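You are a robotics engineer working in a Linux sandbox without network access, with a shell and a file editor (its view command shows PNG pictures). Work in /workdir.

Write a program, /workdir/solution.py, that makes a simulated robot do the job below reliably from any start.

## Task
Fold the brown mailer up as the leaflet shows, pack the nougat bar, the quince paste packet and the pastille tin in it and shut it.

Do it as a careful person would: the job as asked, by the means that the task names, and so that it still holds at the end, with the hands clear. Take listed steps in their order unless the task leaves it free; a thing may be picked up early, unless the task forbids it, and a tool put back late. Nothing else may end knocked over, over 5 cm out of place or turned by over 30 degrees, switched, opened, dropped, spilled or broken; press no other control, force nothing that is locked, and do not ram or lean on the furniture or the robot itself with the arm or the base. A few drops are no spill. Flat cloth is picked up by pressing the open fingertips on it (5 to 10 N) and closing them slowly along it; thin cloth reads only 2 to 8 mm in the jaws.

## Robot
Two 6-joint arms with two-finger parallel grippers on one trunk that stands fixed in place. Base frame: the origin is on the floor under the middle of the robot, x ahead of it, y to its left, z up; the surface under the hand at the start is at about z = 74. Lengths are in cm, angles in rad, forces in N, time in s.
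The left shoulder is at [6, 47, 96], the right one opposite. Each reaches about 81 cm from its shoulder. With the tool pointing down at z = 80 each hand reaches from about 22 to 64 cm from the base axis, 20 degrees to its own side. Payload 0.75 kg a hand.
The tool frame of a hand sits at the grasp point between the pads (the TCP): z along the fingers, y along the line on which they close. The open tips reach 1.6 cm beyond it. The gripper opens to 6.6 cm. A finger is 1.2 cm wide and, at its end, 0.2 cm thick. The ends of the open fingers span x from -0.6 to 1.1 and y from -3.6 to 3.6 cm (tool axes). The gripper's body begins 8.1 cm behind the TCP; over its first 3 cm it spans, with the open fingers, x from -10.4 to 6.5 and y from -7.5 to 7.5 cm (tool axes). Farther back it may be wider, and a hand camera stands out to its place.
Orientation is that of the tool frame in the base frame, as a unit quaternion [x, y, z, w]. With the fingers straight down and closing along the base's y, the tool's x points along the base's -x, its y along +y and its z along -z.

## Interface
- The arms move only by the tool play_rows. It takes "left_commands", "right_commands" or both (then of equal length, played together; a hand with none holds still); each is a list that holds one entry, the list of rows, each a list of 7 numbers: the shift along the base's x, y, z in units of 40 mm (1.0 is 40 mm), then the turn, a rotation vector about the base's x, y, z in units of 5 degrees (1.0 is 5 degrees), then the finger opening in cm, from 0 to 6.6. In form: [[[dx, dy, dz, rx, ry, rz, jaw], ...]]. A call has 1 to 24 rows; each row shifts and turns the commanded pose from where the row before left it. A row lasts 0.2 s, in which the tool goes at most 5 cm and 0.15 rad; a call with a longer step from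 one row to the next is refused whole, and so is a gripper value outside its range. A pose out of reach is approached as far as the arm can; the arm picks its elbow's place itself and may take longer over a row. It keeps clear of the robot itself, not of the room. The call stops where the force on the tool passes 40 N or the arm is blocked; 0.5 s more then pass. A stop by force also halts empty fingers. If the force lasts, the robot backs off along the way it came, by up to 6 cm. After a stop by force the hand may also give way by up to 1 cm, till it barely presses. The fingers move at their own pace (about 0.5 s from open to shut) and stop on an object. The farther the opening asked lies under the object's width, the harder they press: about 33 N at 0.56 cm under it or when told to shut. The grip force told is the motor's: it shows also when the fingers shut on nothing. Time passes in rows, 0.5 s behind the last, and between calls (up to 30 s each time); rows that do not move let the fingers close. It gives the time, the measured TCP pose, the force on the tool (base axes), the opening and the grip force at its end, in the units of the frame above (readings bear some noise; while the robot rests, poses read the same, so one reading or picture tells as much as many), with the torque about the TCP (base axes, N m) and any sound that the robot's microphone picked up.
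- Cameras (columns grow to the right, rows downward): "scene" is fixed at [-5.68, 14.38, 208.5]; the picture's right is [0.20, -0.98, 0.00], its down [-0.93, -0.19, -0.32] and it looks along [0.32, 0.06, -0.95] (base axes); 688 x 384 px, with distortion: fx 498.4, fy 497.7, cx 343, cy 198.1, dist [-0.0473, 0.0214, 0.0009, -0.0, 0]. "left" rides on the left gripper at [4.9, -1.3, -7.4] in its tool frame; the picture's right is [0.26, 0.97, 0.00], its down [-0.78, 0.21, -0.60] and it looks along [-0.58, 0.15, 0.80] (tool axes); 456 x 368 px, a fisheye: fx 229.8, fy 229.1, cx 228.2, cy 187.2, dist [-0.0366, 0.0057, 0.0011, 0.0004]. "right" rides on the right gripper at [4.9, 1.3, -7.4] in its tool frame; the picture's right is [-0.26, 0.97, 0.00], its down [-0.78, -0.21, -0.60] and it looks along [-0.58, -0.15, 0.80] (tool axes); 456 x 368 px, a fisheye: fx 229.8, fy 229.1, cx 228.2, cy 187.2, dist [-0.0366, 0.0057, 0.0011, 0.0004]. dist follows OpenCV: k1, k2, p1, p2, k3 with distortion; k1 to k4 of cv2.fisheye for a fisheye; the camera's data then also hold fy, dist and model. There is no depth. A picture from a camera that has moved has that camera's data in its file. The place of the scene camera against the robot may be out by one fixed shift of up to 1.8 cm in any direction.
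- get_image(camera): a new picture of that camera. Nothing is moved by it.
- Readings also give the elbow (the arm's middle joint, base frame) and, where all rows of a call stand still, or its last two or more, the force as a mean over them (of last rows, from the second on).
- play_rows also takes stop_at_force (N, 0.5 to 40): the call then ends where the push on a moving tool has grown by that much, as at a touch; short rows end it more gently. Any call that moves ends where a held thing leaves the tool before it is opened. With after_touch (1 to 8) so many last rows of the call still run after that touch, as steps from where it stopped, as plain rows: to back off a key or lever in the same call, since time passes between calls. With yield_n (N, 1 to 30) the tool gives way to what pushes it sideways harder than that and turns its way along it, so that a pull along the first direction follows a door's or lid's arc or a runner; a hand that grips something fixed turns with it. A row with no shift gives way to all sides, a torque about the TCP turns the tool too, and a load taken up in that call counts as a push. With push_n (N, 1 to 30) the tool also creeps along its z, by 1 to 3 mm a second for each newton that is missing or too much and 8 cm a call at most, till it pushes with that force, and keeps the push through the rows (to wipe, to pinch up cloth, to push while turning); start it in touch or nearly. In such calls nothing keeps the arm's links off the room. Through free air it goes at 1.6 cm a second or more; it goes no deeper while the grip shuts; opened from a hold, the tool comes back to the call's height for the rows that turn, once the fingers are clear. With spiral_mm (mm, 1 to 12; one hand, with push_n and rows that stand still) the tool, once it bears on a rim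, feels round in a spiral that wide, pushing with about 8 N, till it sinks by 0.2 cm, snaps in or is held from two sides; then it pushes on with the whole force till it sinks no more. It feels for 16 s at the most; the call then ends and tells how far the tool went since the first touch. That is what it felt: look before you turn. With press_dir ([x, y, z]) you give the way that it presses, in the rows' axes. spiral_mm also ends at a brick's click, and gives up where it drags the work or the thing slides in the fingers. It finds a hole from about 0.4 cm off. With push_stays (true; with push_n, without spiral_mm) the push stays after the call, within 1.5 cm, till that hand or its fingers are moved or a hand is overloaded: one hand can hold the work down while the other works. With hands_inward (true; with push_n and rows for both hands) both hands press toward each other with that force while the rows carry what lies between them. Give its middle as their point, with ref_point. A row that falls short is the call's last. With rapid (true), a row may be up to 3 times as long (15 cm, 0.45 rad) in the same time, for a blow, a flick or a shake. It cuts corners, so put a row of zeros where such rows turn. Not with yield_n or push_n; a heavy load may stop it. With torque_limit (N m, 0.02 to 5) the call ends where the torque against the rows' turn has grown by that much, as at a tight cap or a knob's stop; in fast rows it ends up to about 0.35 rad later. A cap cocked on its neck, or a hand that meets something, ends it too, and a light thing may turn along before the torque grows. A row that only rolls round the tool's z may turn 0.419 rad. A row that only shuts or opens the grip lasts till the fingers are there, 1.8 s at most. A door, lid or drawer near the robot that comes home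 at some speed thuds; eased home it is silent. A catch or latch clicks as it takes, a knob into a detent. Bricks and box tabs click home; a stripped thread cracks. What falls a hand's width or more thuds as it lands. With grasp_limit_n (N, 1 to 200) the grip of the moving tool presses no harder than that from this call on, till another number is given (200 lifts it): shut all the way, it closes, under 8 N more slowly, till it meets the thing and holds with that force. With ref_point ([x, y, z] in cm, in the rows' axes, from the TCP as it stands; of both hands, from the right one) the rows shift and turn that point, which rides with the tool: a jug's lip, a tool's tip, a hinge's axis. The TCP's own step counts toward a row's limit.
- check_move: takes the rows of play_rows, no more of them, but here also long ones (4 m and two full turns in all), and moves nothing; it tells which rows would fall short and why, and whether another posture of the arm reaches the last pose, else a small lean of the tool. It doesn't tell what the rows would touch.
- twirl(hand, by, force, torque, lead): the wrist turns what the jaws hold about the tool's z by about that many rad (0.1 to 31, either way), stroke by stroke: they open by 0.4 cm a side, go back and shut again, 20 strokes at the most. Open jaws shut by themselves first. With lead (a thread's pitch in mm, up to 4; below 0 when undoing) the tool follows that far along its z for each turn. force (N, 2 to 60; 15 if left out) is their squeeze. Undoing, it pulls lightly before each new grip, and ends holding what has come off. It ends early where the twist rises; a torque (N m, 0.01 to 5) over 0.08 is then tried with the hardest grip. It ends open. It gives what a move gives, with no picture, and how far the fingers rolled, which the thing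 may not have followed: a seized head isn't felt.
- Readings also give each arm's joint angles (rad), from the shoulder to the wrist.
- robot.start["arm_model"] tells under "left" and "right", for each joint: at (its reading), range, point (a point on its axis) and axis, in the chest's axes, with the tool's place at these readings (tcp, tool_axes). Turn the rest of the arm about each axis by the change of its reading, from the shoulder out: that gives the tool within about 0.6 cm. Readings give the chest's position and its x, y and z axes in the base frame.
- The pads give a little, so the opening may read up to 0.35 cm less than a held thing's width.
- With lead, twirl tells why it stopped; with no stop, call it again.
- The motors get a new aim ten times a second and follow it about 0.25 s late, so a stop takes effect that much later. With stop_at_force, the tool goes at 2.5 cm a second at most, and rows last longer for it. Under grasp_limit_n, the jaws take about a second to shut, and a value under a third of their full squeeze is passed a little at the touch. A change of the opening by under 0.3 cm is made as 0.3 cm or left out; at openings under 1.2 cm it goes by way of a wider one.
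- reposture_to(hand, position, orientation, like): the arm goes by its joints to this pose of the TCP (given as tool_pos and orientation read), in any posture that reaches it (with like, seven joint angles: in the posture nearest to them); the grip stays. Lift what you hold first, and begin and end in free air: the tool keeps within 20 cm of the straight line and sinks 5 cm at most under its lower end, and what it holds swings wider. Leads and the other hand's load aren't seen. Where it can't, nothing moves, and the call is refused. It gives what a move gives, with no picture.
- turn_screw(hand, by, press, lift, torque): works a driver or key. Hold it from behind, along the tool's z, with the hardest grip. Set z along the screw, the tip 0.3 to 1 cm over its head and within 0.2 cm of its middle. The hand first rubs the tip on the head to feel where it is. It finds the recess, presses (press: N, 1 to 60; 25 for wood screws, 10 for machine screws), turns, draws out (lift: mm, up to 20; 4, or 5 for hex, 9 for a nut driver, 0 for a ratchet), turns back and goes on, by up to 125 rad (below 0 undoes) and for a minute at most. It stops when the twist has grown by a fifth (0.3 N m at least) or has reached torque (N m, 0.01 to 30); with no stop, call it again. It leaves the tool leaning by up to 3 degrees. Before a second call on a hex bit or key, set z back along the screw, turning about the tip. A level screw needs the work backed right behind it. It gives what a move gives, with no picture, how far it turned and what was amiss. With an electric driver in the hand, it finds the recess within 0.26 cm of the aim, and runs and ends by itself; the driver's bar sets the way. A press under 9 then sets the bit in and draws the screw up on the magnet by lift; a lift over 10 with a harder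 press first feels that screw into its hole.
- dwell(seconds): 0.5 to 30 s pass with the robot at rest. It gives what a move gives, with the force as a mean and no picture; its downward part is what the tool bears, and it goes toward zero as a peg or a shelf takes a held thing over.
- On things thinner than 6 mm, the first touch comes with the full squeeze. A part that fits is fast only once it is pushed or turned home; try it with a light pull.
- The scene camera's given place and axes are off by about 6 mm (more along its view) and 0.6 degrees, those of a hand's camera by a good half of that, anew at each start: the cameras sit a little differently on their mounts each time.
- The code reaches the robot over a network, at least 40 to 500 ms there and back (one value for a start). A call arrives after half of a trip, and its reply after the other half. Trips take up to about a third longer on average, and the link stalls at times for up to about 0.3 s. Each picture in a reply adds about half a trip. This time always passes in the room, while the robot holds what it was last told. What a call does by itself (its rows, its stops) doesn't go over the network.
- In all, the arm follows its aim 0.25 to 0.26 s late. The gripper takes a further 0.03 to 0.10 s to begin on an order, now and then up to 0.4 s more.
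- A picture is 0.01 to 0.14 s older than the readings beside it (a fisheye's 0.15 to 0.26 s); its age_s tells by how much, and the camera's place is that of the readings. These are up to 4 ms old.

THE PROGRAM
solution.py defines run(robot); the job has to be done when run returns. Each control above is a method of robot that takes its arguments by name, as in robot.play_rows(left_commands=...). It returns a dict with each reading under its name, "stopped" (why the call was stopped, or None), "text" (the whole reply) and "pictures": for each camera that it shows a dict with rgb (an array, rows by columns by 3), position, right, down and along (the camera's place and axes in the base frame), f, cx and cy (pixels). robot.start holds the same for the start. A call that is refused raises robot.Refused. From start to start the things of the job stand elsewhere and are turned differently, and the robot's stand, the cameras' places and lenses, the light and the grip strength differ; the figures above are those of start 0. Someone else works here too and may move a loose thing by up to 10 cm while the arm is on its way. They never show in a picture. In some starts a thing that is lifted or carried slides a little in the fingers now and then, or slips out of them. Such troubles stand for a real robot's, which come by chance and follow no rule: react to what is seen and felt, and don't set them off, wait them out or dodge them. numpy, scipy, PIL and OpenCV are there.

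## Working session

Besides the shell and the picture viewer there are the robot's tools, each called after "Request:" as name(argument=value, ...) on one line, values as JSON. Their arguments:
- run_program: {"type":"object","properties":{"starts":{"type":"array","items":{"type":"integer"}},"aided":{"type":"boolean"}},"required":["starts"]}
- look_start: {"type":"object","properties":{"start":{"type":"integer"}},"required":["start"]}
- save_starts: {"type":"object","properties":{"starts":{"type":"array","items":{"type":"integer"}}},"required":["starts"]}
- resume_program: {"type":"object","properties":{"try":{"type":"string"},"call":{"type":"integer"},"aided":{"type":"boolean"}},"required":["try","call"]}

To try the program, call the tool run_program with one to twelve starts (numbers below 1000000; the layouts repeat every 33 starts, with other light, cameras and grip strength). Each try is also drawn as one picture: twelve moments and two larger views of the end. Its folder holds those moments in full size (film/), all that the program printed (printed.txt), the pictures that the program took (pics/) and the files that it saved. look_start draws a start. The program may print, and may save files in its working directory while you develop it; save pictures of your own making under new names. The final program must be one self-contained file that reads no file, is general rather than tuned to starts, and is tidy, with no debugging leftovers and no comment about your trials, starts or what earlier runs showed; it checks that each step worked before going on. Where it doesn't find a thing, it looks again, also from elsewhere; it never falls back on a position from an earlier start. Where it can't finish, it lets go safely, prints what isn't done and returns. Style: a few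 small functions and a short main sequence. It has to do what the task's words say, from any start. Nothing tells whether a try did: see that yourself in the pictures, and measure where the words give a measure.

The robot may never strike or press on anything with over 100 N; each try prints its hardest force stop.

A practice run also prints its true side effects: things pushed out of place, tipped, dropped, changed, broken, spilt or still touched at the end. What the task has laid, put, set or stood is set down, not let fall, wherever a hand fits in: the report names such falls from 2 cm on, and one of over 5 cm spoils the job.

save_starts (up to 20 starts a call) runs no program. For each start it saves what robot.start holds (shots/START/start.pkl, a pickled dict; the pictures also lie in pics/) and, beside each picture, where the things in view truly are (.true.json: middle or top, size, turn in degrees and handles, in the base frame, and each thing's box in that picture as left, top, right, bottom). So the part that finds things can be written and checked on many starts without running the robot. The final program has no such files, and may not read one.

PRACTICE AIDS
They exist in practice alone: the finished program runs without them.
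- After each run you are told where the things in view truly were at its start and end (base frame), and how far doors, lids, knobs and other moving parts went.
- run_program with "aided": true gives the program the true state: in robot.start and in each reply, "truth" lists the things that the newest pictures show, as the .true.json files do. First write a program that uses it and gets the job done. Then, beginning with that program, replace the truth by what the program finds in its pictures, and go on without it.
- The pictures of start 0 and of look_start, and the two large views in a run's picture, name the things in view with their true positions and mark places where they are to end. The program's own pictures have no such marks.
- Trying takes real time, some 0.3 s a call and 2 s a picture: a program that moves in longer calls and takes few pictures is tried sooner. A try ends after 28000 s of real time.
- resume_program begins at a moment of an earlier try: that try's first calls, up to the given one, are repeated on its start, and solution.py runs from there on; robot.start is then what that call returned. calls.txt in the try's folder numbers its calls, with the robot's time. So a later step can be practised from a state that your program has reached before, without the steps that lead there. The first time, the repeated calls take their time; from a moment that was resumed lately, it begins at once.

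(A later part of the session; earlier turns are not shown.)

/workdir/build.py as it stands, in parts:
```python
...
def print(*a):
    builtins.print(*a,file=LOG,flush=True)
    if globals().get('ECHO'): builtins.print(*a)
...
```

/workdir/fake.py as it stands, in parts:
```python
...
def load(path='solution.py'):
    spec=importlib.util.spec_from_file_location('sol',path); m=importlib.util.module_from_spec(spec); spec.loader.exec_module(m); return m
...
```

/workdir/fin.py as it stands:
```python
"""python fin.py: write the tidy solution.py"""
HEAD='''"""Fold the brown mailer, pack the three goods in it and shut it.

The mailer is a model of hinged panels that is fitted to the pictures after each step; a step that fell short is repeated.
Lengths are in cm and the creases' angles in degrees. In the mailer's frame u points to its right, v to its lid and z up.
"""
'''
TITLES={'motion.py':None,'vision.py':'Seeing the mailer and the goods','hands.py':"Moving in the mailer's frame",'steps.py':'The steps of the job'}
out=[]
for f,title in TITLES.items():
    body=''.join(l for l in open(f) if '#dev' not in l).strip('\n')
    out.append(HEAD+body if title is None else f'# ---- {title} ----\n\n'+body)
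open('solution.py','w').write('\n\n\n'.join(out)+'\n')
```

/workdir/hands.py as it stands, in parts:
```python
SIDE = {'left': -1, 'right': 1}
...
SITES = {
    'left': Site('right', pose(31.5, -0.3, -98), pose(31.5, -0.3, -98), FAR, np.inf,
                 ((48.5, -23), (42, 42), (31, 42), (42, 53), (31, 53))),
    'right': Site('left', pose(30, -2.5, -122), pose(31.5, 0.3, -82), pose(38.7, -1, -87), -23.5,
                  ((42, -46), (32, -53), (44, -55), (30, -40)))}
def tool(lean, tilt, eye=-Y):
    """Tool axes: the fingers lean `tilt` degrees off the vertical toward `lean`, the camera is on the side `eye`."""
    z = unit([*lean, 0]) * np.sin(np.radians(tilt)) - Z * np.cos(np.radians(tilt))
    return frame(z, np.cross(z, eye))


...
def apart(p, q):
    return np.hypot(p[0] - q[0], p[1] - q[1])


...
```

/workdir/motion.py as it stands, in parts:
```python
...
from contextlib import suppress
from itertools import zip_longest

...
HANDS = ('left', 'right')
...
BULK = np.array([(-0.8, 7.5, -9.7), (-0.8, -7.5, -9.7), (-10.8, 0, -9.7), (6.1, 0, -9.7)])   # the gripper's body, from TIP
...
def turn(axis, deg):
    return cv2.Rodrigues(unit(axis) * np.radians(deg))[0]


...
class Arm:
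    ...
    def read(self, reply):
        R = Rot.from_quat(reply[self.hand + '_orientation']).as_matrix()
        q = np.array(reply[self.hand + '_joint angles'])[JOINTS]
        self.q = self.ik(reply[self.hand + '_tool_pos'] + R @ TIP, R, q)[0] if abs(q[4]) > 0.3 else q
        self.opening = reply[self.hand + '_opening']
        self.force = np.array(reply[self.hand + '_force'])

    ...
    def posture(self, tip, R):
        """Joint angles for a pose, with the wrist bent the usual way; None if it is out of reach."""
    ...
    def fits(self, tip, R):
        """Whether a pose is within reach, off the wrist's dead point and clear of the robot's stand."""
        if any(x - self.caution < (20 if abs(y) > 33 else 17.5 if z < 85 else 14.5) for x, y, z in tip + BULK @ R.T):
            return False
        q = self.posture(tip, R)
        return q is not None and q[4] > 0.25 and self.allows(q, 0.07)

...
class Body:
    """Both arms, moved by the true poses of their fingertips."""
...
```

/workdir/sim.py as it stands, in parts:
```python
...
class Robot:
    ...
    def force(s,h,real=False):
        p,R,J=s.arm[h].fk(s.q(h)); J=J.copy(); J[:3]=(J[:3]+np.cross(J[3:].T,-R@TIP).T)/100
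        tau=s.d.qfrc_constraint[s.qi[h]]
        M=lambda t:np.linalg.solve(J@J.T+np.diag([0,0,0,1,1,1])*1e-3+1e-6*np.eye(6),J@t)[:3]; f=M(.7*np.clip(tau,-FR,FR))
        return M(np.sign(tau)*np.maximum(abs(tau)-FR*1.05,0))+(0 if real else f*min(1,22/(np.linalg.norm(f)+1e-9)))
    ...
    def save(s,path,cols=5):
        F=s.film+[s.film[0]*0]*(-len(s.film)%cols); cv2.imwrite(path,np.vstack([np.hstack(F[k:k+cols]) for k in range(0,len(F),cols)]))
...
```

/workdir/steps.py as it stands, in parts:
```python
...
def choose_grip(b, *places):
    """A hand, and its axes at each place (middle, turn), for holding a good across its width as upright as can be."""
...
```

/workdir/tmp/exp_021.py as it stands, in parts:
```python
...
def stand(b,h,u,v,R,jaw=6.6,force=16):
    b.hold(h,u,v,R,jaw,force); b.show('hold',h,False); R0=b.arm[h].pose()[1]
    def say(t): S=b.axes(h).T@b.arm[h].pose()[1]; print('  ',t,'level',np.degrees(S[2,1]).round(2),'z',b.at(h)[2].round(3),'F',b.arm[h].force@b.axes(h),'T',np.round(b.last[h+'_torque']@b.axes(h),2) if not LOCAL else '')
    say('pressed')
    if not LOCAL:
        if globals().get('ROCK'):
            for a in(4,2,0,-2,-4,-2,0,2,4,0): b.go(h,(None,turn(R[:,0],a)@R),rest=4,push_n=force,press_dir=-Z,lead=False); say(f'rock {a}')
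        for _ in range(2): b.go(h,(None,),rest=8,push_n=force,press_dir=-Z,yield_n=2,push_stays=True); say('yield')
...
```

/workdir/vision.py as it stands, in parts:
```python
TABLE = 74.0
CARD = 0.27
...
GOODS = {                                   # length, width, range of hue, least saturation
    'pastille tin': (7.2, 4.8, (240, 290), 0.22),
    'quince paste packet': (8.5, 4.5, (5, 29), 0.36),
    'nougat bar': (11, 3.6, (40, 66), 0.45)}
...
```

Request:
resume_program(try="059_start340", call=77)

```text
start 340: the program ran to its end; ended at 145 s after 6 calls; force stops 0; side effects: none; picture: runs/060_start340/film.png
truly, at the start (base frame, cm): brown mailer middle [30.1, -4.1, 74.1], turned -130.0 degrees; nougat bar middle [61.1, -6.2, 74.8], turned 155.0 degrees; brown mailer inside top [30.4, -4.3, 74.3], turned -130.0 degrees; quince paste packet middle [25.0, -41.5, 74.8], turned 110.0 degrees; pastille tin middle [56.1, 4.8, 74.8], turned 66.0 degrees; brown mailer left outer wall middle [38.1, 5.6, 74.1], turned to -0.0 degrees (shut 90.0, open 0.0); brown mailer left wall top middle [40.4, 8.4, 74.1], turned to 0.0 degrees (shut 90.0, open 0.0); brown mailer left front ear middle [30.7, 10.4, 74.1], turned to -0.0 degrees (shut 90.0, open 0.0); brown mailer left inner wall middle [42.7, 11.1, 74.1], turned to 0.0 degrees (shut 90.0, open 0.0); brown mailer left back ear middle [44.2, -0.8, 74.1], turned to 0.0 degrees (shut 90.0, open 0.0); brown mailer front wall middle [23.3, 1.6, 74.1], turned to -0.0 degrees (shut 90.0, open 0.0); brown mailer right lid wing middle [37.0, -23.5, 74.1], turned to 0.0 degrees (shut 90.0, open 0.0); brown mailer back wall middle [37.0, -9.8, 74.1], turned to -0.0 degrees (shut 90.0, open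 0.0); brown mailer right back ear middle [29.5, -18.5, 74.1], turned to 0.0 degrees (shut 90.0, open 0.0); brown mailer left lid wing middle [50.5, -7.2, 74.1], turned to 0.0 degrees (shut 90.0, open 0.0); brown mailer lid middle [43.7, -15.3, 74.1], turned to -0.0 degrees (shut 90.0, open 0.0)
truly, at the end (base frame, cm): brown mailer middle [24.9, -3.9, 74.1], turned -128.0 degrees; nougat bar middle [53.3, -12.5, 74.8], turned 149.0 degrees; brown mailer inside top [25.2, -4.1, 74.3], turned -128.0 degrees; quince paste packet middle [25.0, -41.5, 74.8], turned 110.0 degrees; pastille tin middle [41.9, -45.6, 74.8], turned 180.0 degrees; brown mailer left lid wing middle [45.4, -6.3, 74.2], turned to 0.0 degrees (shut 90.0, open 0.0); brown mailer tuck flap middle [45.5, -19.8, 74.2], turned to 0.0 degrees (shut 90.0, open 0.0); brown mailer lid middle [38.9, -14.7, 74.1], turned to -0.0 degrees (shut 90.0, open 0.0); brown mailer left back ear middle [38.9, -0.1, 74.2], turned to 0.0 degrees (shut 90.0, open 0.0); brown mailer back wall middle [32.0, -9.3, 74.2], turned to -0.0 degrees (shut 90.0, open 0.0); leaflet middle [78.6, -16.4, 87.3], turned -134.0 degrees; brown mailer right lid wing middle [32.4, -23.1, 74.2], turned to 0.0 degrees (shut 90.0, open 0.0); brown mailer left outer wall middle [32.6, 6.1, 74.2], turned to 0.0 degrees (shut 90.0, open 0.0); brown mailer left wall top middle [34.8, 8.9, 74.2], turned to 0.1 degrees (shut 90.0, open 0.0); brown mailer left inner wall middle [37.0, 11.7, 74.2], turned to 0.0 degrees (shut 90.0, open 0.0); brown mailer right back ear middle [24.8, -18.3, 74.2], turned to 0.0 degrees (shut 90.0, open 0.0)
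truly, parts that move: brown mailer left outer wall turns from 90 (shut) to 0 (open) degrees: -0 at the start, -0 to -0 on the way, 0 at the end; brown mailer left wall top turns from 90 (shut) to 0 (open) degrees: 0 at the start, 0 to 0.1 on the way, 0.1 at the end; brown mailer left front ear turns from 90 (shut) to 0 (open) degrees: -0 at the start, -0 to -0 on the way, 0 at the end; brown mailer left inner wall turns from 90 (shut) to 0 (open) degrees: 0 at the start, 0 to 0 on the way, 0 at the end; brown mailer left back ear turns from 90 (shut) to 0 (open) degrees: 0 at the start, 0 to 0 on the way, 0 at the end; brown mailer front wall turns from 90 (shut) to 0 (open) degrees: -0 at the start, -0 to -0 on the way, -0 at the end; brown mailer right lid wing turns from 90 (shut) to 0 (open) degrees: 0 at the start, 0 to 0 on the way, 0 at the end; brown mailer back wall turns from 90 (shut) to 0 (open) degrees: -0 at the start, -0 to -0 on the way, -0 at the end
angles: [0.637, 1.07, 0.0, 0.628, 0.002, 1.449, -1.958]
right_elbow: [29.49, -29.68, 105.21]
chest position: [0.01, 0.01, 95.99]
chest axes: [[1.0, 0.0, 0.0], [0.0, 1.0, 0.0], [0.0, 0.0, 1.0]]
time_s: 142.6
left_tool_pos: [33.18, 36.55, 99.46]
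left_orientation: [0.979, 0.171, -0.031, 0.102]
left_force: [3.5, -0.4, 1.3]
left_torque: [-0.04, 0.21, -0.02]
left_opening: 6.57
left_grasp_force: 0.0
left_joint angles: [0.222, -0.216, 0.0, 2.044, 0.22, 1.299, -2.632]
left_elbow: [5.4, 47.11, 126.61]
right_tool_pos: [52.94, -12.27, 82.39]
right_orientation: [0.963, -0.27, -0.008, 0.008]
right_force: [11.8, 9.7, -4.0]
right_torque: [0.16, -0.24, -0.03]
right_opening: 6.57
right_grasp_force: 0.2
right_joint angles: [0.637, 1.052, 0.0, 0.628, 0.002, 1.482, -1.96]
right_elbow: [29.31, -29.8, 105.68]
right joints allow a turn about the tool's z of: [4.887, -1.047]
chest position: [0.01, 0.01, 95.99]
chest axes: [[1.0, 0.0, 0.0], [0.0, 1.0, 0.0], [0.0, 0.0, 1.0]]
time_s: 143.6
left_tool_pos: [33.17, 36.55, 99.46]
left_orientation: [0.979, 0.171, -0.031, 0.102]
left_force: [1.8, -0.3, 1.4]
left_torque: [0.01, 0.2, -0.02]
left_opening: 6.57
left_grasp_force: 0.2
left_joint angles: [0.222, -0.216, 0.0, 2.044, 0.22, 1.299, -2.632]
left_elbow: [5.4, 47.11, 126.61]
right_tool_pos: [52.87, -12.32, 84.43]
right_orientation: [0.963, -0.27, -0.01, 0.012]
right_force: [-4.8, -2.6, -7.3]
right_torque: [0.12, -0.2, 0.01]
right_opening: 6.57
right_grasp_force: 0.1
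right_joint angles: [0.637, 1.049, 0.0, 0.569, 0.002, 1.555, -1.96]
right_elbow: [29.29, -29.77, 105.79]
right joints allow a turn about the tool's z of: [4.887, -1.047]
chest position: [0.01, 0.01, 95.99]
chest axes: [[1.0, 0.0, 0.0], [0.0, 1.0, 0.0], [0.0, 0.0, 1.0]]
time_s: 144.6
left_tool_pos: [33.17, 36.55, 99.45]
left_orientation: [0.979, 0.171, -0.031, 0.102]
left_force: [2.1, -0.5, 1.8]
left_torque: [-0.05, 0.16, -0.06]
left_opening: 6.57
left_grasp_force: 0.0
left_joint angles: [0.222, -0.218, 0.0, 2.046, 0.22, 1.299, -2.632]
left_elbow: [5.4, 47.11, 126.61]
right_tool_pos: [53.14, -12.12, 87.9]
right_orientation: [0.963, -0.27, -0.004, 0.004]
right_force: [-10.9, -6.4, -4.8]
right_torque: [0.17, -0.23, 0.01]
right_opening: 6.57
right_grasp_force: 0.0
right_joint angles: [0.637, 1.045, 0.0, 0.459, 0.002, 1.648, -1.96]
right_elbow: [29.31, -29.78, 105.9]
right joints allow a turn about the tool's z of: [4.887, -1.047]
chest position: [0.01, 0.01, 95.99]
chest axes: [[1.0, 0.0, 0.0], [0.0, 1.0, 0.0], [0.0, 0.0, 1.0]]
```

```bash
cd /workdir && python fin.py && cmp solution.py old/c21c/solution.py && echo restored && head -30 runs/060_start340/printed.txt; ls runs/060_start340/pics | tail -8
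```

```text
restored
time_s: 140.0
left_tool_pos: [33.19, 36.55, 99.48]
left_orientation: [0.979, 0.171, -0.031, 0.102]
left_force: [3.2, -0.6, 1.4]
left_torque: [-0.04, 0.24, -0.02]
left_opening: 6.57
left_grasp_force: 0.0
left_joint angles: [0.222, -0.216, 0.0, 2.044, 0.22, 1.299, -2.632]
left_elbow: [5.4, 47.11, 126.61]
right_tool_pos: [53.29, -11.99, 81.44]
right_orientation: [0.963, -0.27, -0.002, 0.001]
right_force: [13.4, 10.4, 1.6]
right_torque: [-0.14, 0.2, -0.01]
right_opening: 6.57
right_grasp_force: 0.1
right_joint angles: [0.637, 1.07, 0.0, 0.627, 0.0, 1.449, -1.958]
right_elbow: [29.49, -29.68, 105.21]
right joints allow a turn about the tool's z of: [4.887, -1.047]
chest position: [0.01, 0.01, 95.99]
chest axes: [[1.0, 0.0, 0.0], [0.0, 1.0, 0.0], [0.0, 0.0, 1.0]]
stopped in row 2 (right hand): the force on the tool changed by as much as was asked; the commanded pose now lies on the row's line, as far along as the tool got
time_s: 141.5
left_tool_pos: [33.18, 36.55, 99.47]
left_orientation: [0.979, 0.171, -0.031, 0.102]
left_force: [3.0, -1.1, 0.4]
left_mean force: [3.25, 0.08, 1.63]
left_torque: [-0.02, 0.26, -0.04]
left_opening: 6.57
left_grasp_force: 0.1
left_joint angles: [0.222, -0.216, 0.0, 2.044, 0.22, 1.299, -2.632]
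097_scene.json
097_scene.png
098_right.json
098_right.png
```

```bash
cd /workdir && cat loc.py | head -80; echo ------; wc -l fake.py; ls shots | tr '\n' ' '; python - <<'E'
import pickle,numpy as np
s=pickle.load(open('shots/10/start.pkl','rb'))
print(np.round(s['arm_model']['right']['range'],2))
E
grep -l "out of reach\|changed by as much" runs/04[6-9]*/printed.txt runs/05*/printed.txt | while read f; do echo $f $(grep -c "out of reach" $f) $(grep -c "changed by as much" $f); done
```

```text
"""python loc.py START [x,y,yaw|-] [par=val ...] [at=STEP to=STEP]: build and run on my stand-in"""
import sim,sys,time,os,traceback,pickle
PARTS=open('parts').read().split(); src='\n\n'.join(open(p).read() for p in PARTS); open('build.py','w').write(src)
def val(v):
    try: return eval(v,{},{})
    except Exception: return v
a=sys.argv[1:]; pose=eval(a[1]) if len(a)>1 and a[1]!='-' else None; par={k:val(v) for k,v in(x.split('=') for x in a[2:])}
r=sim.Robot(int(a[0]),par,pose); r.key=f"/workdir/tmp/ck_{par.get('ck',a[0])}_"; os.chdir('tmp'); G={'ECHO':par.get('echo',1),'PAR':par,'LAST':par.get('to'),'robot_start':int(a[0])}; t=time.time()
if 'at' in par: G['RESUME']=par['at'],r.load(par['at'])
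try: exec(compile(src,'/workdir/build.py','exec'),G); G['run'](r)
except Exception: traceback.print_exc()
print('real',round(time.time()-t),'calls',r.n,'hardest',round(r.hard))
if r.film: r.film=r.film[par.get('f0',0):][:30]; r.save(par.get('out','a')+'.png',6)
------
37 fake.py
0 1 10 11 12 13 14 15 16 17 18 19 2 20 21 22 23 24 25 26 263 27 28 29 296 3 30 300 302 303 305 306 31 310 312 316 32 320 324 326 329 4 5 6 7 8 9 [[-3.05  3.05]
 [-1.82  1.22]
 [ 0.    0.  ]
 [ 0.03  3.11]
 [-3.05  3.05]
 [-1.83  2.2 ]
 [-3.05  3.05]]
runs/046_start199/printed.txt 1 0
runs/046_start208/printed.txt 0 1
runs/047_start261/printed.txt 1 0
runs/059_start340/printed.txt 2 5
```

```bash
cd /workdir && cat runs/04[67]*/printed.txt runs/053*/printed.txt runs/057*/printed.txt runs/059*/printed.txt | cut -c1-110 | sed 's/[0-9]\+/N/g' | sort | uniq -c | sort -rn | head -30; for d in runs/04[67]* runs/053* runs/057* runs/059*; do echo -n "$(basename $d | sed 's/_start/:/')=$(grep -c 'crease the front' $d/printed.txt) "; done
```

```text
     58 The mailer is folded, packed and shut.
     38 crease the front wall: not far enough
     12 the quince paste packet has slid in the fingers
     12 fold the right ears: not far enough
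     10 the quince paste packet is not in the fingers
      7 the pastille tin is not in the fingers
      7 the nougat bar is not in the fingers
      6 a move was stopped: stopped in row N (right hand): the force on the tool changed by as much as was asked; the 
      4 a move was stopped: out of reach
      3 fold the flaps of the lid: a move was stopped: stopped in row N (right hand): the force on the tool passed it
      3 crease the left flap: not far enough
      2 crease the right flap: not far enough
      2 crease the right flap: a move was stopped: stopped in row N (right hand): the force on the tool passed its lim
      2 crease a wing: not far enough
      1 the right hand cannot reach [N.  N. N.]
      1 the nougat bar has slid in the fingers
      1 the mailer is not where it should be. Not done: the front wall, the back wall, the right wall, the left wall, 
      1 fold the right ears: a move was stopped: stopped in row N (left hand): the force on the tool passed its limit 
      1 fold the flaps of the lid: the left hand has not got the lid
      1 could not fold the flaps of the lid. Not done: the flaps of the lid, shutting the lid.
046:199=1 046:202=1 046:208=1 046:215=1 046:216=1 046:217=1 046:218=0 046:220=0 046:221=1 046:222=0 046:225=0 046:226=0 047:231=0 047:233=4 047:238=0 047:240=1 047:242=0 047:247=0 047:252=0 047:256=0 047:260=0 047:261=0 047:262=2 047:263=0 053:263=0 053:264=0 053:265=0 053:266=1 053:268=1 053:275=1 053:280=0 053:282=1 053:285=0 053:290=0 053:294=0 053:296=0 057:300=1 057:302=0 057:303=0 057:305=0 057:306=1 057:310=0 057:312=0 057:316=2 057:320=1 057:324=0 057:326=0 057:329=2 059:337=1 059:340=0 059:342=2 059:344=3 059:347=1 059:350=1 059:352=2 059:354=1 059:355=1 059:357=0 059:358=0 059:361=1 
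```

```bash
cd /workdir && mkdir -p old/c22a && cp motion.py vision.py hands.py steps.py solution.py old/c22a/ && grep -n "def fits" -A7 motion.py && grep -n "def choose_grip" -A32 steps.py && cat > gr.py <<'E'
import pickle,json,glob,numpy as np,types
import solution as S
from solution import *
def grip(b,bends,*places):
    def ok(arm,tip,R,bend):
        return arm.fits(tip,R) and arm.posture(tip,R)[2]>bend
    for bend in bends:
      for tilt in (0, 12, -12, 25, -25, 40, -40):
        for hand in sorted(HANDS, key=lambda h: SIDE[h] * places[0][0][1]):
            options = [[R for R in (turn(Z, yaw + flip) @ tool((1, 0), tilt, X) for flip in (0, 180))
                        if all(ok(b.arm[hand],np.r_[middle[:2], z], R,bend) for z in (max(middle[2], TABLE + 0.4), TABLE + 15))]
                       for middle, yaw in places]
            if all(options):
                Rs=[min(Rs, key=lambda R: np.abs((middle + BULK @ R.T)[:, 0] - 38).max()) for Rs, (middle, _) in zip(options, places)]
                return hand[0],tilt,[[round(float(b.arm[hand].posture(np.r_[m[:2],z],R)[2]),2) for z in (TABLE+15,TABLE+4)] for R,(m,_) in zip(Rs,places)]
for n in range(33):
    st=pickle.load(open(f'shots/{n}/start.pkl','rb'))
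    b=Body(types.SimpleNamespace(start=st))
    T={}
    for f in glob.glob(f'shots/{n}/pics/*.true.json'):
        j=json.load(open(f)); j=j if isinstance(j,list) else j.get('things',j)
        for t in j: T[t['name']]=t
    if n==0: print(T['nougat bar'])
    side='left' if 'leaflet' not in T or (T['leaflet'].get('middle') or T['leaflet'].get('top'))[1]>5 else 'right'
    for g in GOODS:
        if g not in T: print(n,g,'unseen'); continue
        t=T[g]; m=np.array(t['middle']); m[2]=TABLE; yaw=[v for k,v in t.items() if 'turn' in k][0]
        if abs(m[1])<29:
            spot=min(SITES[side].parking,key=lambda s:apart(s,m)); goals=[(np.array([*spot,TABLE]),0),(np.array([41,0,TABLE+CARD]),0)]
        else: goals=[(np.array([33.7,-0.5,TABLE+2]),-90)]
        a,c=(next(filter(None,(grip(b,bends,(m,yaw),go) for go in goals)),None) for bends in ((0,),(0.55,0)))
        if a!=c or a is None or np.min(a[2])<0.6: print(n,side,g[:6],m[:2],yaw,a,'->',c)
E
python gr.py
```

```text
99:    def fits(self, tip, R):
100-        """Whether a pose is within reach, off the wrist's dead point and clear of the robot's stand."""
101-        if any(x - self.caution < (20 if abs(y) > 33 else 17.5 if z < 85 else 14.5) for x, y, z in tip + BULK @ R.T):
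102-            return False
103-        q = self.posture(tip, R)
104-        return q is not None and q[4] > 0.25 and self.allows(q, 0.07)
105-
106-    def allows(self, q, margin=0):
50:def choose_grip(b, *places):
51-    """A hand, and its axes at each place (middle, turn), for holding a good across its width as upright as can be."""
52-    for tilt in (0, 12, -12, 25, -25, 40, -40):
53-        for hand in sorted(HANDS, key=lambda h: SIDE[h] * places[0][0][1]):
54-            options = [[R for R in (turn(Z, yaw + flip) @ tool((1, 0), tilt, X) for flip in (0, 180))
55-                        if all(b.arm[hand].fits(np.r_[middle[:2], z], R) for z in (max(middle[2], TABLE + 0.4), TABLE + 15))]
56-                       for middle, yaw in places]
57-            if all(options):
58-                return hand, *(min(Rs, key=lambda R: np.abs((middle + BULK @ R.T)[:, 0] - 38).max())
59-                               for Rs, (middle, _) in zip(options, places))
60-    return None
61-
62-
63-def pick_up(b, name, middle, turned, goal, yaw):
64-    """Close in on a good and grip it; gives the hand, and its axes for the goal."""
65-    for leeway in (1, 1, 1.5, 2.5):
66-        middle = np.r_[middle[:2], TABLE + 0.45]
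67-        if not (grip := choose_grip(b, (middle, turned), (goal, yaw))):
68-            break
69-        hand, R, S = grip
70-        b.make_way(hand)
71-        b.travel({hand: [(middle + 14.5 * Z, R, 6.6), (middle + 8 * Z,)]})
72-        seen = find_good(b.view(hand), b.x, name)
73-        print('  good', name, hand, middle[:2], round(turned), seen and (seen[0][:2], round(seen[1]), round(float(seen[2]), 1)), b.truth.get(name, {}).get('centre'), b.truth.get(name, {}).get('yaw'))  #dev
74-        if seen and seen[2] < leeway and apart(seen[0], middle) < 3 and abs(off := (seen[1] - turned + 90) % 180 - 90) < 12:
75-            middle[:2] = seen[0][:2]
76-            b.move({hand: [(middle + 4 * Z, turn(Z, off) @ R), (middle,)]}, step=1.5, rest=1, stop_at_force=25)
77-            b.grip(hand, 0, grasp_limit_n=7, rest=4)
78-            b.show(f'gripped {b.arm[hand].opening}', hand)  #dev
79-            b.move({hand: [(middle + 2 * Z,), (middle + 9.5 * Z,), (np.minimum(middle + 9.5 * Z, (48, 99, 99)),)]}, free=True)
80-            return hand, S
81-        b.move({hand: [(middle + 14.5 * Z,)]}, free=True)
82-        middle, turned = seen[:2] if seen else seek(b, name)
{'name': 'nougat bar', 'centre': [44.0, 35.9, 74.8], 'size': [11.0, 3.6, 1.6], 'yaw': -155.0, 'tilt': 0, 'foot_top_z': [74.0, 75.6], 'box': [147, 89, 190, 153]}Traceback (most recent call last):
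  File "/workdir/gr.py", line 27, in <module>
    t=T[g]; m=np.array(t['middle']); m[2]=TABLE; yaw=[v for k,v in t.items() if 'turn' in k][0]
                       ~^^^^^^^^^^
KeyError: 'middle'
```

```bash
cd /workdir && sed -i "s/m=np.array(t\['middle'\]); m\[2\]=TABLE; yaw=.*/m=np.array(t['centre']); m[2]=TABLE; yaw=t['yaw']/; s/(T\['leaflet'\].get('middle') or T\['leaflet'\].get('top'))/T['leaflet']['centre']/; /if n==0/d" gr.py && time python gr.py
```

```text
1 left pastil [55.1 -9.8] -98.0 ('r', 12, [[0.5, 0.74], [1.57, 1.68]]) -> ('r', 25, [[0.92, 1.04], [1.78, 1.86]])
4 left pastil [63.2  7.7] -126.0 None -> None
10 left pastil [56.1  4.8] 66.0 None -> None
10 left nougat [61.1 -6.2] 155.0 None -> None
21 left nougat [25.4 48.2] 92.0 None -> None
30 left pastil [ 58.4 -13. ] 37.0 ('r', -12, [[0.46, 0.73], [1.12, 1.24]]) -> ('r', -25, [[1.04, 1.15], [1.74, 1.83]])
30 left nougat [62.9  7.6] 20.0 None -> None
real	1m38.651s
user	1m38.612s
sys	0m0.088s
```

```bash
cd /workdir && python - <<'E'
def sub(f,a,b):
    s=open(f).read(); assert s.count(a)==1,(f,a); open(f,'w').write(s.replace(a,b))
sub('motion.py','from itertools import zip_longest','from itertools import product, zip_longest')
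sub('motion.py','''    def fits(self, tip, R):
        """Whether a pose is within reach, off the wrist's dead point and clear of the robot's stand."""''',
'''    def fits(self, tip, R, bend=0):
        """Whether a pose is in reach with the elbow bent this much, off the wrist's dead point and clear of the stand."""''')
sub('motion.py','return q is not None and q[4] > 0.25','return q is not None and q[2] > bend and q[4] > 0.25')
sub('steps.py','''for holding a good across its width as upright as can be."""
    for tilt in (0, 12, -12, 25, -25, 40, -40):''','''for holding a good across its width as upright as can be.

    A stretched arm is the last choice, since its friction reads as a large force."""
    for bend, tilt in product((0.55, 0), (0, 12, -12, 25, -25, 40, -40)):''')
sub('steps.py','''if all(b.arm[hand].fits(np.r_[middle[:2], z], R) for z in (max(middle[2], TABLE + 0.4), TABLE + 15))]''',
'''if all(b.arm[hand].fits(np.r_[middle[:2], z], R, bend) for z in (max(middle[2], TABLE + 0.4), TABLE + 15))]''')
sub('steps.py','rest=1, stop_at_force=25)','rest=1, stop_at_force=35)')
E
python fin.py && diff solution.py old/c21c/solution.py; awk 'length>130' solution.py | wc -l; python -m pyflakes solution.py 2>&1 | head; python - <<'E'
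import pickle,types,numpy as np,time
from solution import *
b=Body(types.SimpleNamespace(start=pickle.load(open('shots/10/start.pkl','rb'))))
for m,yaw in (((53.3,-12.5),149),((53.3,-12.5),126),((52,-14),126),((58.4,-13),37),((55.1,-9.8),-98),((61.1,-6.2),155)):
    t=time.time(); m=np.array([*m,TABLE+.45]); g=choose_grip(b,(m,yaw),(np.array([44,-55,TABLE]),0))
    print(m,yaw,g and (g[0],round(np.degrees(np.arccos(-g[1][2,2]))),[round(float(b.arm[g[0]].posture(np.r_[m[:2],z],g[1])[2]),2) for z in (89,78)]),round(time.time()-t,1),'s')
E
grep -n "STEPS\|LAST" dev.py | head
```

```text
9c9
< from itertools import product, zip_longest
---
> from itertools import zip_longest
104,105c104,105
<     def fits(self, tip, R, bend=0):
<         """Whether a pose is in reach with the elbow bent this much, off the wrist's dead point and clear of the stand."""
---
>     def fits(self, tip, R):
>         """Whether a pose is within reach, off the wrist's dead point and clear of the robot's stand."""
109c109
<         return q is not None and q[2] > bend and q[4] > 0.25 and self.allows(q, 0.07)
---
>         return q is not None and q[4] > 0.25 and self.allows(q, 0.07)
870,873c870,871
<     """A hand, and its axes at each place (middle, turn), for holding a good across its width as upright as can be.
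< 
<     A stretched arm is the last choice, since its friction reads as a large force."""
<     for bend, tilt in product((0.55, 0), (0, 12, -12, 25, -25, 40, -40)):
---
>     """A hand, and its axes at each place (middle, turn), for holding a good across its width as upright as can be."""
>     for tilt in (0, 12, -12, 25, -25, 40, -40):
876c874
<                         if all(b.arm[hand].fits(np.r_[middle[:2], z], R, bend) for z in (max(middle[2], TABLE + 0.4), TABLE + 15))]
---
>                         if all(b.arm[hand].fits(np.r_[middle[:2], z], R) for z in (max(middle[2], TABLE + 0.4), TABLE + 15))]
896c894
<             b.move({hand: [(middle + 4 * Z, turn(Z, off) @ R), (middle,)]}, step=1.5, rest=1, stop_at_force=35)
---
>             b.move({hand: [(middle + 4 * Z, turn(Z, off) @ R), (middle,)]}, step=1.5, rest=1, stop_at_force=25)
3
python3.13: No module named pyflakes
[ 53.3  -12.5   74.45] 149 ('right', 12, [0.72, 0.9]) 0.4 s
[ 53.3  -12.5   74.45] 126 ('right', 0, [0.39, 0.7]) 2.3 s
[ 52.   -14.    74.45] 126 ('right', 0, [0.73, 0.92]) 0.0 s
[ 58.4  -13.    74.45] 37 ('right', 12, [0.46, 0.73]) 3.3 s
[55.1  -9.8  74.45] -98 ('right', 25, [0.92, 1.04]) 1.0 s
[61.1  -6.2  74.45] 155 None 6.1 s
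66:def play(Job,robot,STEPS):
67:    R=globals().get('RESUME') if LOCAL or robot.start['time_s']>1 else None; names=[n for n,_ in STEPS]; last=globals().get('LAST') or names[-1]
70:        for name,step in STEPS[names.index(R[0]) if R else 0:names.index(last)+1]: b.mark(name); step(b)
```

```bash
cd /workdir && python - <<'E'
def sub(f,a,b):
    s=open(f).read(); assert s.count(a)==1,(f,a); open(f,'w').write(s.replace(a,b))
sub('steps.py','''if all(b.arm[hand].fits(np.r_[middle[:2], z], R, bend) for z in (max(middle[2], TABLE + 0.4), TABLE + 15))]''',
'''if all(b.arm[hand].fits(np.r_[middle[:2], z], R, bend)
                               for z in (max(middle[2], TABLE + 0.4), TABLE + 15))]''')
E
python fin.py; awk 'length>128 {print FILENAME": "FNR": "length}' solution.py; grep -n "STEPS" exp_main.py exp.py dev.py $(cat parts) | head -5; cat parts; python - <<'E'
import pickle,types,numpy as np,time
from solution import *
b=Body(types.SimpleNamespace(start=pickle.load(open('shots/30/start.pkl','rb'))))
for m,yaw in (((58.4,-13),37),((55.1,-9.8),-98),((53.3,-12.5),149)):
  for spot in ((48.5,-23),(42,-46),(32,-53),(44,-55),(30,-40)):
    m=np.array([*m[:2],TABLE+.45]); g=choose_grip(b,(m,yaw),(np.array([*spot,TABLE]),0))
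    print(m[:2],spot,g and (g[0],round(np.degrees(np.arccos(-g[1][2,2]))),[round(float(b.arm[g[0]].posture(np.r_[m[:2],z],g[1])[2]),2) for z in (89,78)]))
E
python - <<'E'
from PIL import Image
W=Image.new('RGB',(688*2,384))
for i,n in enumerate((1,30)): W.paste(Image.open(f'/workdir/shots/{n}/pics/000_scene.png').convert('RGB'),(688*i,0))
W.save('/workdir/v130.png')
E
```

```text
solution.py: 741: 130
solution.py: 958: 131
solution.py: 1131: 129
solution.py: 1443: 131
exp_main.py:14:STEPS=[('place',place),('wing',lift_wing),('crease',crease_front),('front',fold_front),('back',fold_back),('end',lambda b:(b.away(*HANDS,by=(0,0,3)),b.see(*HANDS))),('lears',lears),('rears',lambda b:fold_ears(b,'right')),
exp_main.py:16:def run(robot): play(Start,robot,STEPS)
exp.py:21:STEPS=list(zip('place sides front back right left pack flaps shut'.split(),STAGES.values()))
exp.py:22:def run(robot): play(Job,robot,STEPS)
dev.py:66:def play(Job,robot,STEPS):
motion.py vision.py hands.py steps.py dev.py exp.py
[ 58.4 -13. ] (48.5, -23) ('right', 25, [1.04, 1.15])
[ 58.4 -13. ] (42, -46) ('right', 12, [0.46, 0.73])
[ 58.4 -13. ] (32, -53) ('right', 25, [1.04, 1.15])
[ 58.4 -13. ] (44, -55) ('right', 12, [0.46, 0.73])
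[ 58.4 -13. ] (30, -40) ('right', 25, [1.04, 1.15])
[55.1 -9.8] (48.5, -23) ('right', 25, [0.92, 1.04])
[55.1 -9.8] (42, -46) ('right', 25, [0.92, 1.04])
[55.1 -9.8] (32, -53) ('right', 25, [0.92, 1.04])
[55.1 -9.8] (44, -55) ('right', 25, [0.92, 1.04])
[55.1 -9.8] (30, -40) ('right', 25, [0.92, 1.04])
[ 53.3 -12.5] (48.5, -23) ('right', 12, [0.72, 0.9])
[ 53.3 -12.5] (42, -46) ('right', 12, [0.72, 0.9])
[ 53.3 -12.5] (32, -53) ('right', 12, [0.72, 0.9])
[ 53.3 -12.5] (44, -55) ('right', 12, [0.72, 0.9])
[ 53.3 -12.5] (30, -40) ('right', 12, [0.72, 0.9])
```

View /workdir/v130.png

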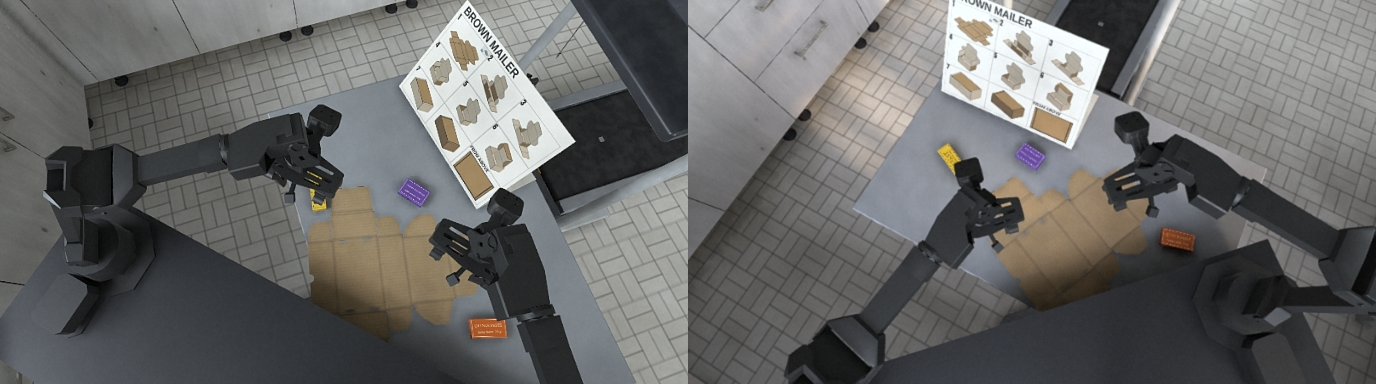

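```bash
cd /workdir && mkdir -p old/c22b && python fin.py && cp motion.py vision.py hands.py steps.py solution.py old/c22b/ && python -c "import solution" && grep -c "#dev" solution.py; ls runs | grep -E "start(396|397|398|400|406|407|412|414|417|422|426|439)$"
```

```text
0
```

Request:
run_program(starts=[396,397,398,400,406,407,412,414,417,422,426,439])

```text
start 396: the program ran to its end; ended at 893 s after 465 calls; force stops 0; side effects: none; picture: runs/061_start396/film.png
truly, at the start (base frame, cm): brown mailer middle [30.6, 9.8, 74.1], turned -79.0 degrees; nougat bar middle [44.0, 35.9, 74.8], turned -155.0 degrees; brown mailer inside top [31.0, 9.8, 74.3], turned -79.0 degrees; quince paste packet middle [44.6, -9.4, 74.8], turned -15.0 degrees; pastille tin middle [41.0, 47.5, 74.8], turned -3.0 degrees; brown mailer right outer wall middle [33.0, -2.6, 74.1], turned to -0.0 degrees (shut 90.0, open 0.0); brown mailer right front ear middle [24.2, -3.2, 74.1], turned to -0.0 degrees (shut 90.0, open 0.0); brown mailer front wall middle [21.9, 8.1, 74.1], turned to 0.0 degrees (shut 90.0, open 0.0); brown mailer right wall top middle [33.7, -6.1, 74.1], turned to 0.0 degrees (shut 90.0, open 0.0); brown mailer right back ear middle [41.4, 0.1, 74.1], turned to 0.0 degrees (shut 90.0, open 0.0); brown mailer right inner wall middle [34.3, -9.6, 74.1], turned to 0.0 degrees (shut 90.0, open 0.0); brown mailer back wall middle [39.4, 11.4, 74.1], turned to -0.0 degrees (shut 90.0, open 0.0); brown mailer left front ear middle [19.9, 19.4, 74.1], turned to -0.0 degrees (shut 90.0, open 0.0); brown mailer left outer wall middle [28.3, 22.1, 74.1], turned to -0.0 degrees (shut 90.0, open 0.0); brown mailer right lid wing middle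 [50.0, 2.7, 74.1], turned to 0.0 degrees (shut 90.0, open 0.0); brown mailer lid middle [48.0, 13.1, 74.1], turned to -0.0 degrees (shut 90.0, open 0.0)
truly, at the end (base frame, cm): brown mailer right wall top middle [33.9, -10.7, 80.6], turned to 93.4 degrees (shut 90.0, open 0.0); brown mailer left wall top middle [35.4, 7.3, 80.6], turned to 92.9 degrees (shut 90.0, open 0.0); brown mailer right outer wall middle [33.8, -11.1, 77.4], turned to 89.6 degrees (shut 90.0, open 0.0); brown mailer right inner wall middle [33.9, -10.3, 77.4], turned to 86.0 degrees (shut 90.0, open 0.0); brown mailer right lid wing middle [34.1, -9.4, 78.1], turned to 103.3 degrees (shut 90.0, open 0.0); brown mailer right front ear middle [30.7, -10.4, 77.3], turned to 89.5 degrees (shut 90.0, open 0.0); brown mailer left outer wall middle [35.5, 7.6, 77.4], turned to 89.6 degrees (shut 90.0, open 0.0); brown mailer left inner wall middle [35.4, 6.9, 77.4], turned to 86.5 degrees (shut 90.0, open 0.0); brown mailer left lid wing middle [35.4, 5.9, 78.1], turned to 103.1 degrees (shut 90.0, open 0.0); brown mailer lid middle [34.7, -1.7, 80.4], turned to 91.2 degrees (shut 90.0, open 0.0); brown mailer front wall middle [29.0, -1.2, 77.4], turned to 89.2 degrees (shut 90.0, open 0.0); brown mailer tuck flap middle [29.3, -1.3, 77.3], turned to 88.4 degrees (shut 90.0, open 0.0); brown mailer back wall middle [40.2, -2.2, 77.4], turned to 91.2 degrees (shut 90.0, open 0.0); leaflet middle [67.9, 45.5, 87.3], turned -89.0 degrees
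truly, parts that move: brown mailer right outer wall turns from 90 (shut) to 0 (open) degrees: -0 at the start, -0 to 93.1 on the way, 89.6 at the end; brown mailer right front ear turns from 90 (shut) to 0 (open) degrees: -0 at the start, -40.8 to 169.7 on the way, 89.5 at the end; brown mailer front wall turns from 90 (shut) to 0 (open) degrees: 0 at the start, 0 to 150.1 on the way, 89.2 at the end; brown mailer right wall top turns from 90 (shut) to 0 (open) degrees: 0 at the start, -0.2 to 98.1 on the way, 93.4 at the end; brown mailer right back ear turns from 90 (shut) to 0 (open) degrees: 0 at the start, -4.8 to 169.5 on the way, 89.5 at the end; brown mailer right inner wall turns from 90 (shut) to 0 (open) degrees: 0 at the start, 0 to 94.3 on the way, 86 at the end; brown mailer back wall turns from 90 (shut) to 0 (open) degrees: -0 at the start, -0.2 to 137.2 on the way, 91.2 at the end; brown mailer left front ear turns from 90 (shut) to 0 (open) degrees: -0 at the start, -40.8 to 160.2 on the way, 89.5 at the end
The mailer is folded, packed and shut.

start 397: the program ran to its end; ended at 1288 s after 614 calls; force stops 0; side effects: none; picture: runs/061_start397/film.png
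truly, at the start (base frame, cm): brown mailer middle [29.4, -6.2, 74.1], turned -148.0 degrees; nougat bar middle [44.1, 13.2, 74.8], turned -145.0 degrees; brown mailer inside top [29.6, -6.6, 74.3], turned -148.0 degrees; quince paste packet middle [31.8, -39.4, 74.8], turned -62.0 degrees; pastille tin middle [55.1, -9.8, 74.8], turned -98.0 degrees; brown mailer left front ear middle [34.4, 7.3, 74.1], turned to -0.0 degrees (shut 90.0, open 0.0); brown mailer tuck flap middle [43.3, -28.2, 74.1], turned to -0.0 degrees (shut 90.0, open 0.0); brown mailer left outer wall middle [40.0, 0.5, 74.1], turned to -0.0 degrees (shut 90.0, open 0.0); brown mailer left wall top middle [43.1, 2.4, 74.1], turned to 0.0 degrees (shut 90.0, open 0.0); brown mailer lid middle [38.8, -21.2, 74.1], turned to -0.0 degrees (shut 90.0, open 0.0); brown mailer left inner wall middle [46.0, 4.3, 74.1], turned to 0.0 degrees (shut 90.0, open 0.0); brown mailer right lid wing middle [29.9, -26.8, 74.1], turned to 0.0 degrees (shut 90.0, open 0.0); brown mailer front wall middle [24.6, 1.3, 74.1], turned to 0.0 degrees (shut 90.0, open 0.0); brown mailer left back ear middle [43.8, -7.5, 74.1], turned to 0.0 degrees (shut 90.0, open 0.0); brown mailer left lid wing middle [47.8, -15.5, 74.1], turned to 0.0 degrees (shut 90.0, open 0.0); brown mailer back wall middle [34.2, -13.8, 74.1], turned to -0.0 degrees (shut 90.0, open 0.0)
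truly, at the end (base frame, cm): brown mailer right wall top middle [34.0, -10.8, 80.6], turned to 93.2 degrees (shut 90.0, open 0.0); brown mailer left wall top middle [35.4, 7.2, 80.6], turned to 93.0 degrees (shut 90.0, open 0.0); brown mailer right outer wall middle [33.9, -11.1, 77.4], turned to 89.6 degrees (shut 90.0, open 0.0); brown mailer left outer wall middle [35.5, 7.6, 77.4], turned to 89.6 degrees (shut 90.0, open 0.0); brown mailer right inner wall middle [34.0, -10.4, 77.4], turned to 86.1 degrees (shut 90.0, open 0.0); brown mailer right lid wing middle [34.2, -9.4, 78.1], turned to 103.3 degrees (shut 90.0, open 0.0); brown mailer left inner wall middle [35.4, 6.8, 77.4], turned to 86.4 degrees (shut 90.0, open 0.0); brown mailer left lid wing middle [35.4, 5.8, 78.1], turned to 103.1 degrees (shut 90.0, open 0.0); brown mailer lid middle [34.7, -1.8, 80.4], turned to 91.2 degrees (shut 90.0, open 0.0); brown mailer tuck flap middle [29.3, -1.3, 77.3], turned to 88.4 degrees (shut 90.0, open 0.0); brown mailer front wall middle [29.0, -1.3, 77.4], turned to 89.2 degrees (shut 90.0, open 0.0); brown mailer back wall middle [40.3, -2.2, 77.4], turned to 91.2 degrees (shut 90.0, open 0.0)
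truly, parts that move: brown mailer left front ear turns from 90 (shut) to 0 (open) degrees: -0 at the start, -32.4 to 155.8 on the way, 89.5 at the end; brown mailer tuck flap turns from 90 (shut) to 0 (open) degrees: -0 at the start, -0 to 115 on the way, 88.4 at the end; brown mailer left outer wall turns from 90 (shut) to 0 (open) degrees: -0 at the start, -0.1 to 90.4 on the way, 89.6 at the end; brown mailer left wall top turns from 90 (shut) to 0 (open) degrees: 0 at the start, -0.1 to 98.2 on the way, 93 at the end; brown mailer lid turns from 90 (shut) to 0 (open) degrees: -0 at the start, -77.4 to 91.3 on the way, 91.2 at the end; brown mailer left inner wall turns from 90 (shut) to 0 (open) degrees: 0 at the start, 0 to 102.2 on the way, 86.4 at the end; brown mailer right lid wing turns from 90 (shut) to 0 (open) degrees: 0 at the start, 0 to 172 on the way, 103.3 at the end; brown mailer front wall turns from 90 (shut) to 0 (open) degrees: 0 at the start, 0 to 148.1 on the way, 89.2 at the end
crease the front wall: not far enough
the nougat bar is not in the fingers
the nougat bar is not in the fingers
the pastille tin is not in the fingers
The mailer is folded, packed and shut.

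start 398: the program ran to its end; ended at 1109 s after 588 calls; force stops 2, the hardest at 40 N; side effects: none; picture: runs/061_start398/film.png
truly, at the start (base frame, cm): brown mailer middle [30.7, 9.2, 74.1], turned -84.0 degrees; nougat bar middle [34.6, 50.5, 74.8], turned -110.0 degrees; brown mailer inside top [31.1, 9.2, 74.3], turned -84.0 degrees; quince paste packet middle [29.5, -19.5, 74.8], turned 104.0 degrees; pastille tin middle [45.3, 51.6, 74.8], turned 9.0 degrees; brown mailer front wall middle [21.9, 8.3, 74.1], turned to 0.0 degrees (shut 90.0, open 0.0); brown mailer right outer wall middle [31.9, -3.3, 74.1], turned to -0.0 degrees (shut 90.0, open 0.0); brown mailer right front ear middle [23.1, -3.1, 74.1], turned to -0.0 degrees (shut 90.0, open 0.0); brown mailer right wall top middle [32.3, -6.9, 74.1], turned to 0.0 degrees (shut 90.0, open 0.0); brown mailer back wall middle [39.6, 10.1, 74.1], turned to -0.0 degrees (shut 90.0, open 0.0); brown mailer right back ear middle [40.6, -1.4, 74.1], turned to 0.0 degrees (shut 90.0, open 0.0); brown mailer right inner wall middle [32.7, -10.4, 74.1], turned to 0.0 degrees (shut 90.0, open 0.0); brown mailer left front ear middle [20.8, 19.8, 74.1], turned to -0.0 degrees (shut 90.0, open 0.0); brown mailer left outer wall middle [29.4, 21.7, 74.1], turned to -0.0 degrees (shut 90.0, open 0.0); brown mailer left back ear middle [38.3, 21.5, 74.1], turned to 0.0 degrees (shut 90.0, open 0.0); brown mailer left wall top middle [29.1, 25.3, 74.1], turned to 0.0 degrees (shut 90.0, open 0.0)
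truly, at the end (base frame, cm): brown mailer middle [33.0, -0.9, 74.1], turned -91.0 degrees; nougat bar middle [33.2, -0.9, 75.1], turned -91.0 degrees; brown mailer inside top [33.4, -0.9, 74.3], turned -91.0 degrees; quince paste packet middle [32.9, -1.5, 76.7], turned -91.0 degrees; pastille tin middle [45.3, 51.6, 74.8], turned 9.0 degrees; brown mailer right wall top middle [32.9, -9.9, 80.6], turned to 92.0 degrees (shut 90.0, open 0.0); brown mailer left wall top middle [33.2, 8.2, 80.6], turned to 93.2 degrees (shut 90.0, open 0.0); brown mailer right lid wing middle [42.5, -11.6, 84.5], turned to 2.0 degrees (shut 90.0, open 0.0); brown mailer left lid wing middle [42.7, 9.5, 84.7], turned to 8.7 degrees (shut 90.0, open 0.0); brown mailer right outer wall middle [32.9, -10.2, 77.4], turned to 89.6 degrees (shut 90.0, open 0.0); brown mailer left outer wall middle [33.2, 8.5, 77.4], turned to 89.6 degrees (shut 90.0, open 0.0); brown mailer right inner wall middle [32.9, -9.5, 77.4], turned to 87.4 degrees (shut 90.0, open 0.0); brown mailer right front ear middle [29.7, -9.8, 77.3], turned to 89.5 degrees (shut 90.0, open 0.0); brown mailer right back ear middle [36.1, -9.9, 77.3], turned to 89.5 degrees (shut 90.0, open 0.0); brown mailer left inner wall middle [33.2, 7.8, 77.4], turned to 86.2 degrees (shut 90.0, open 0.0); brown mailer left front ear middle [30.0, 8.2, 77.3], turned to 89.5 degrees (shut 90.0, open 0.0)
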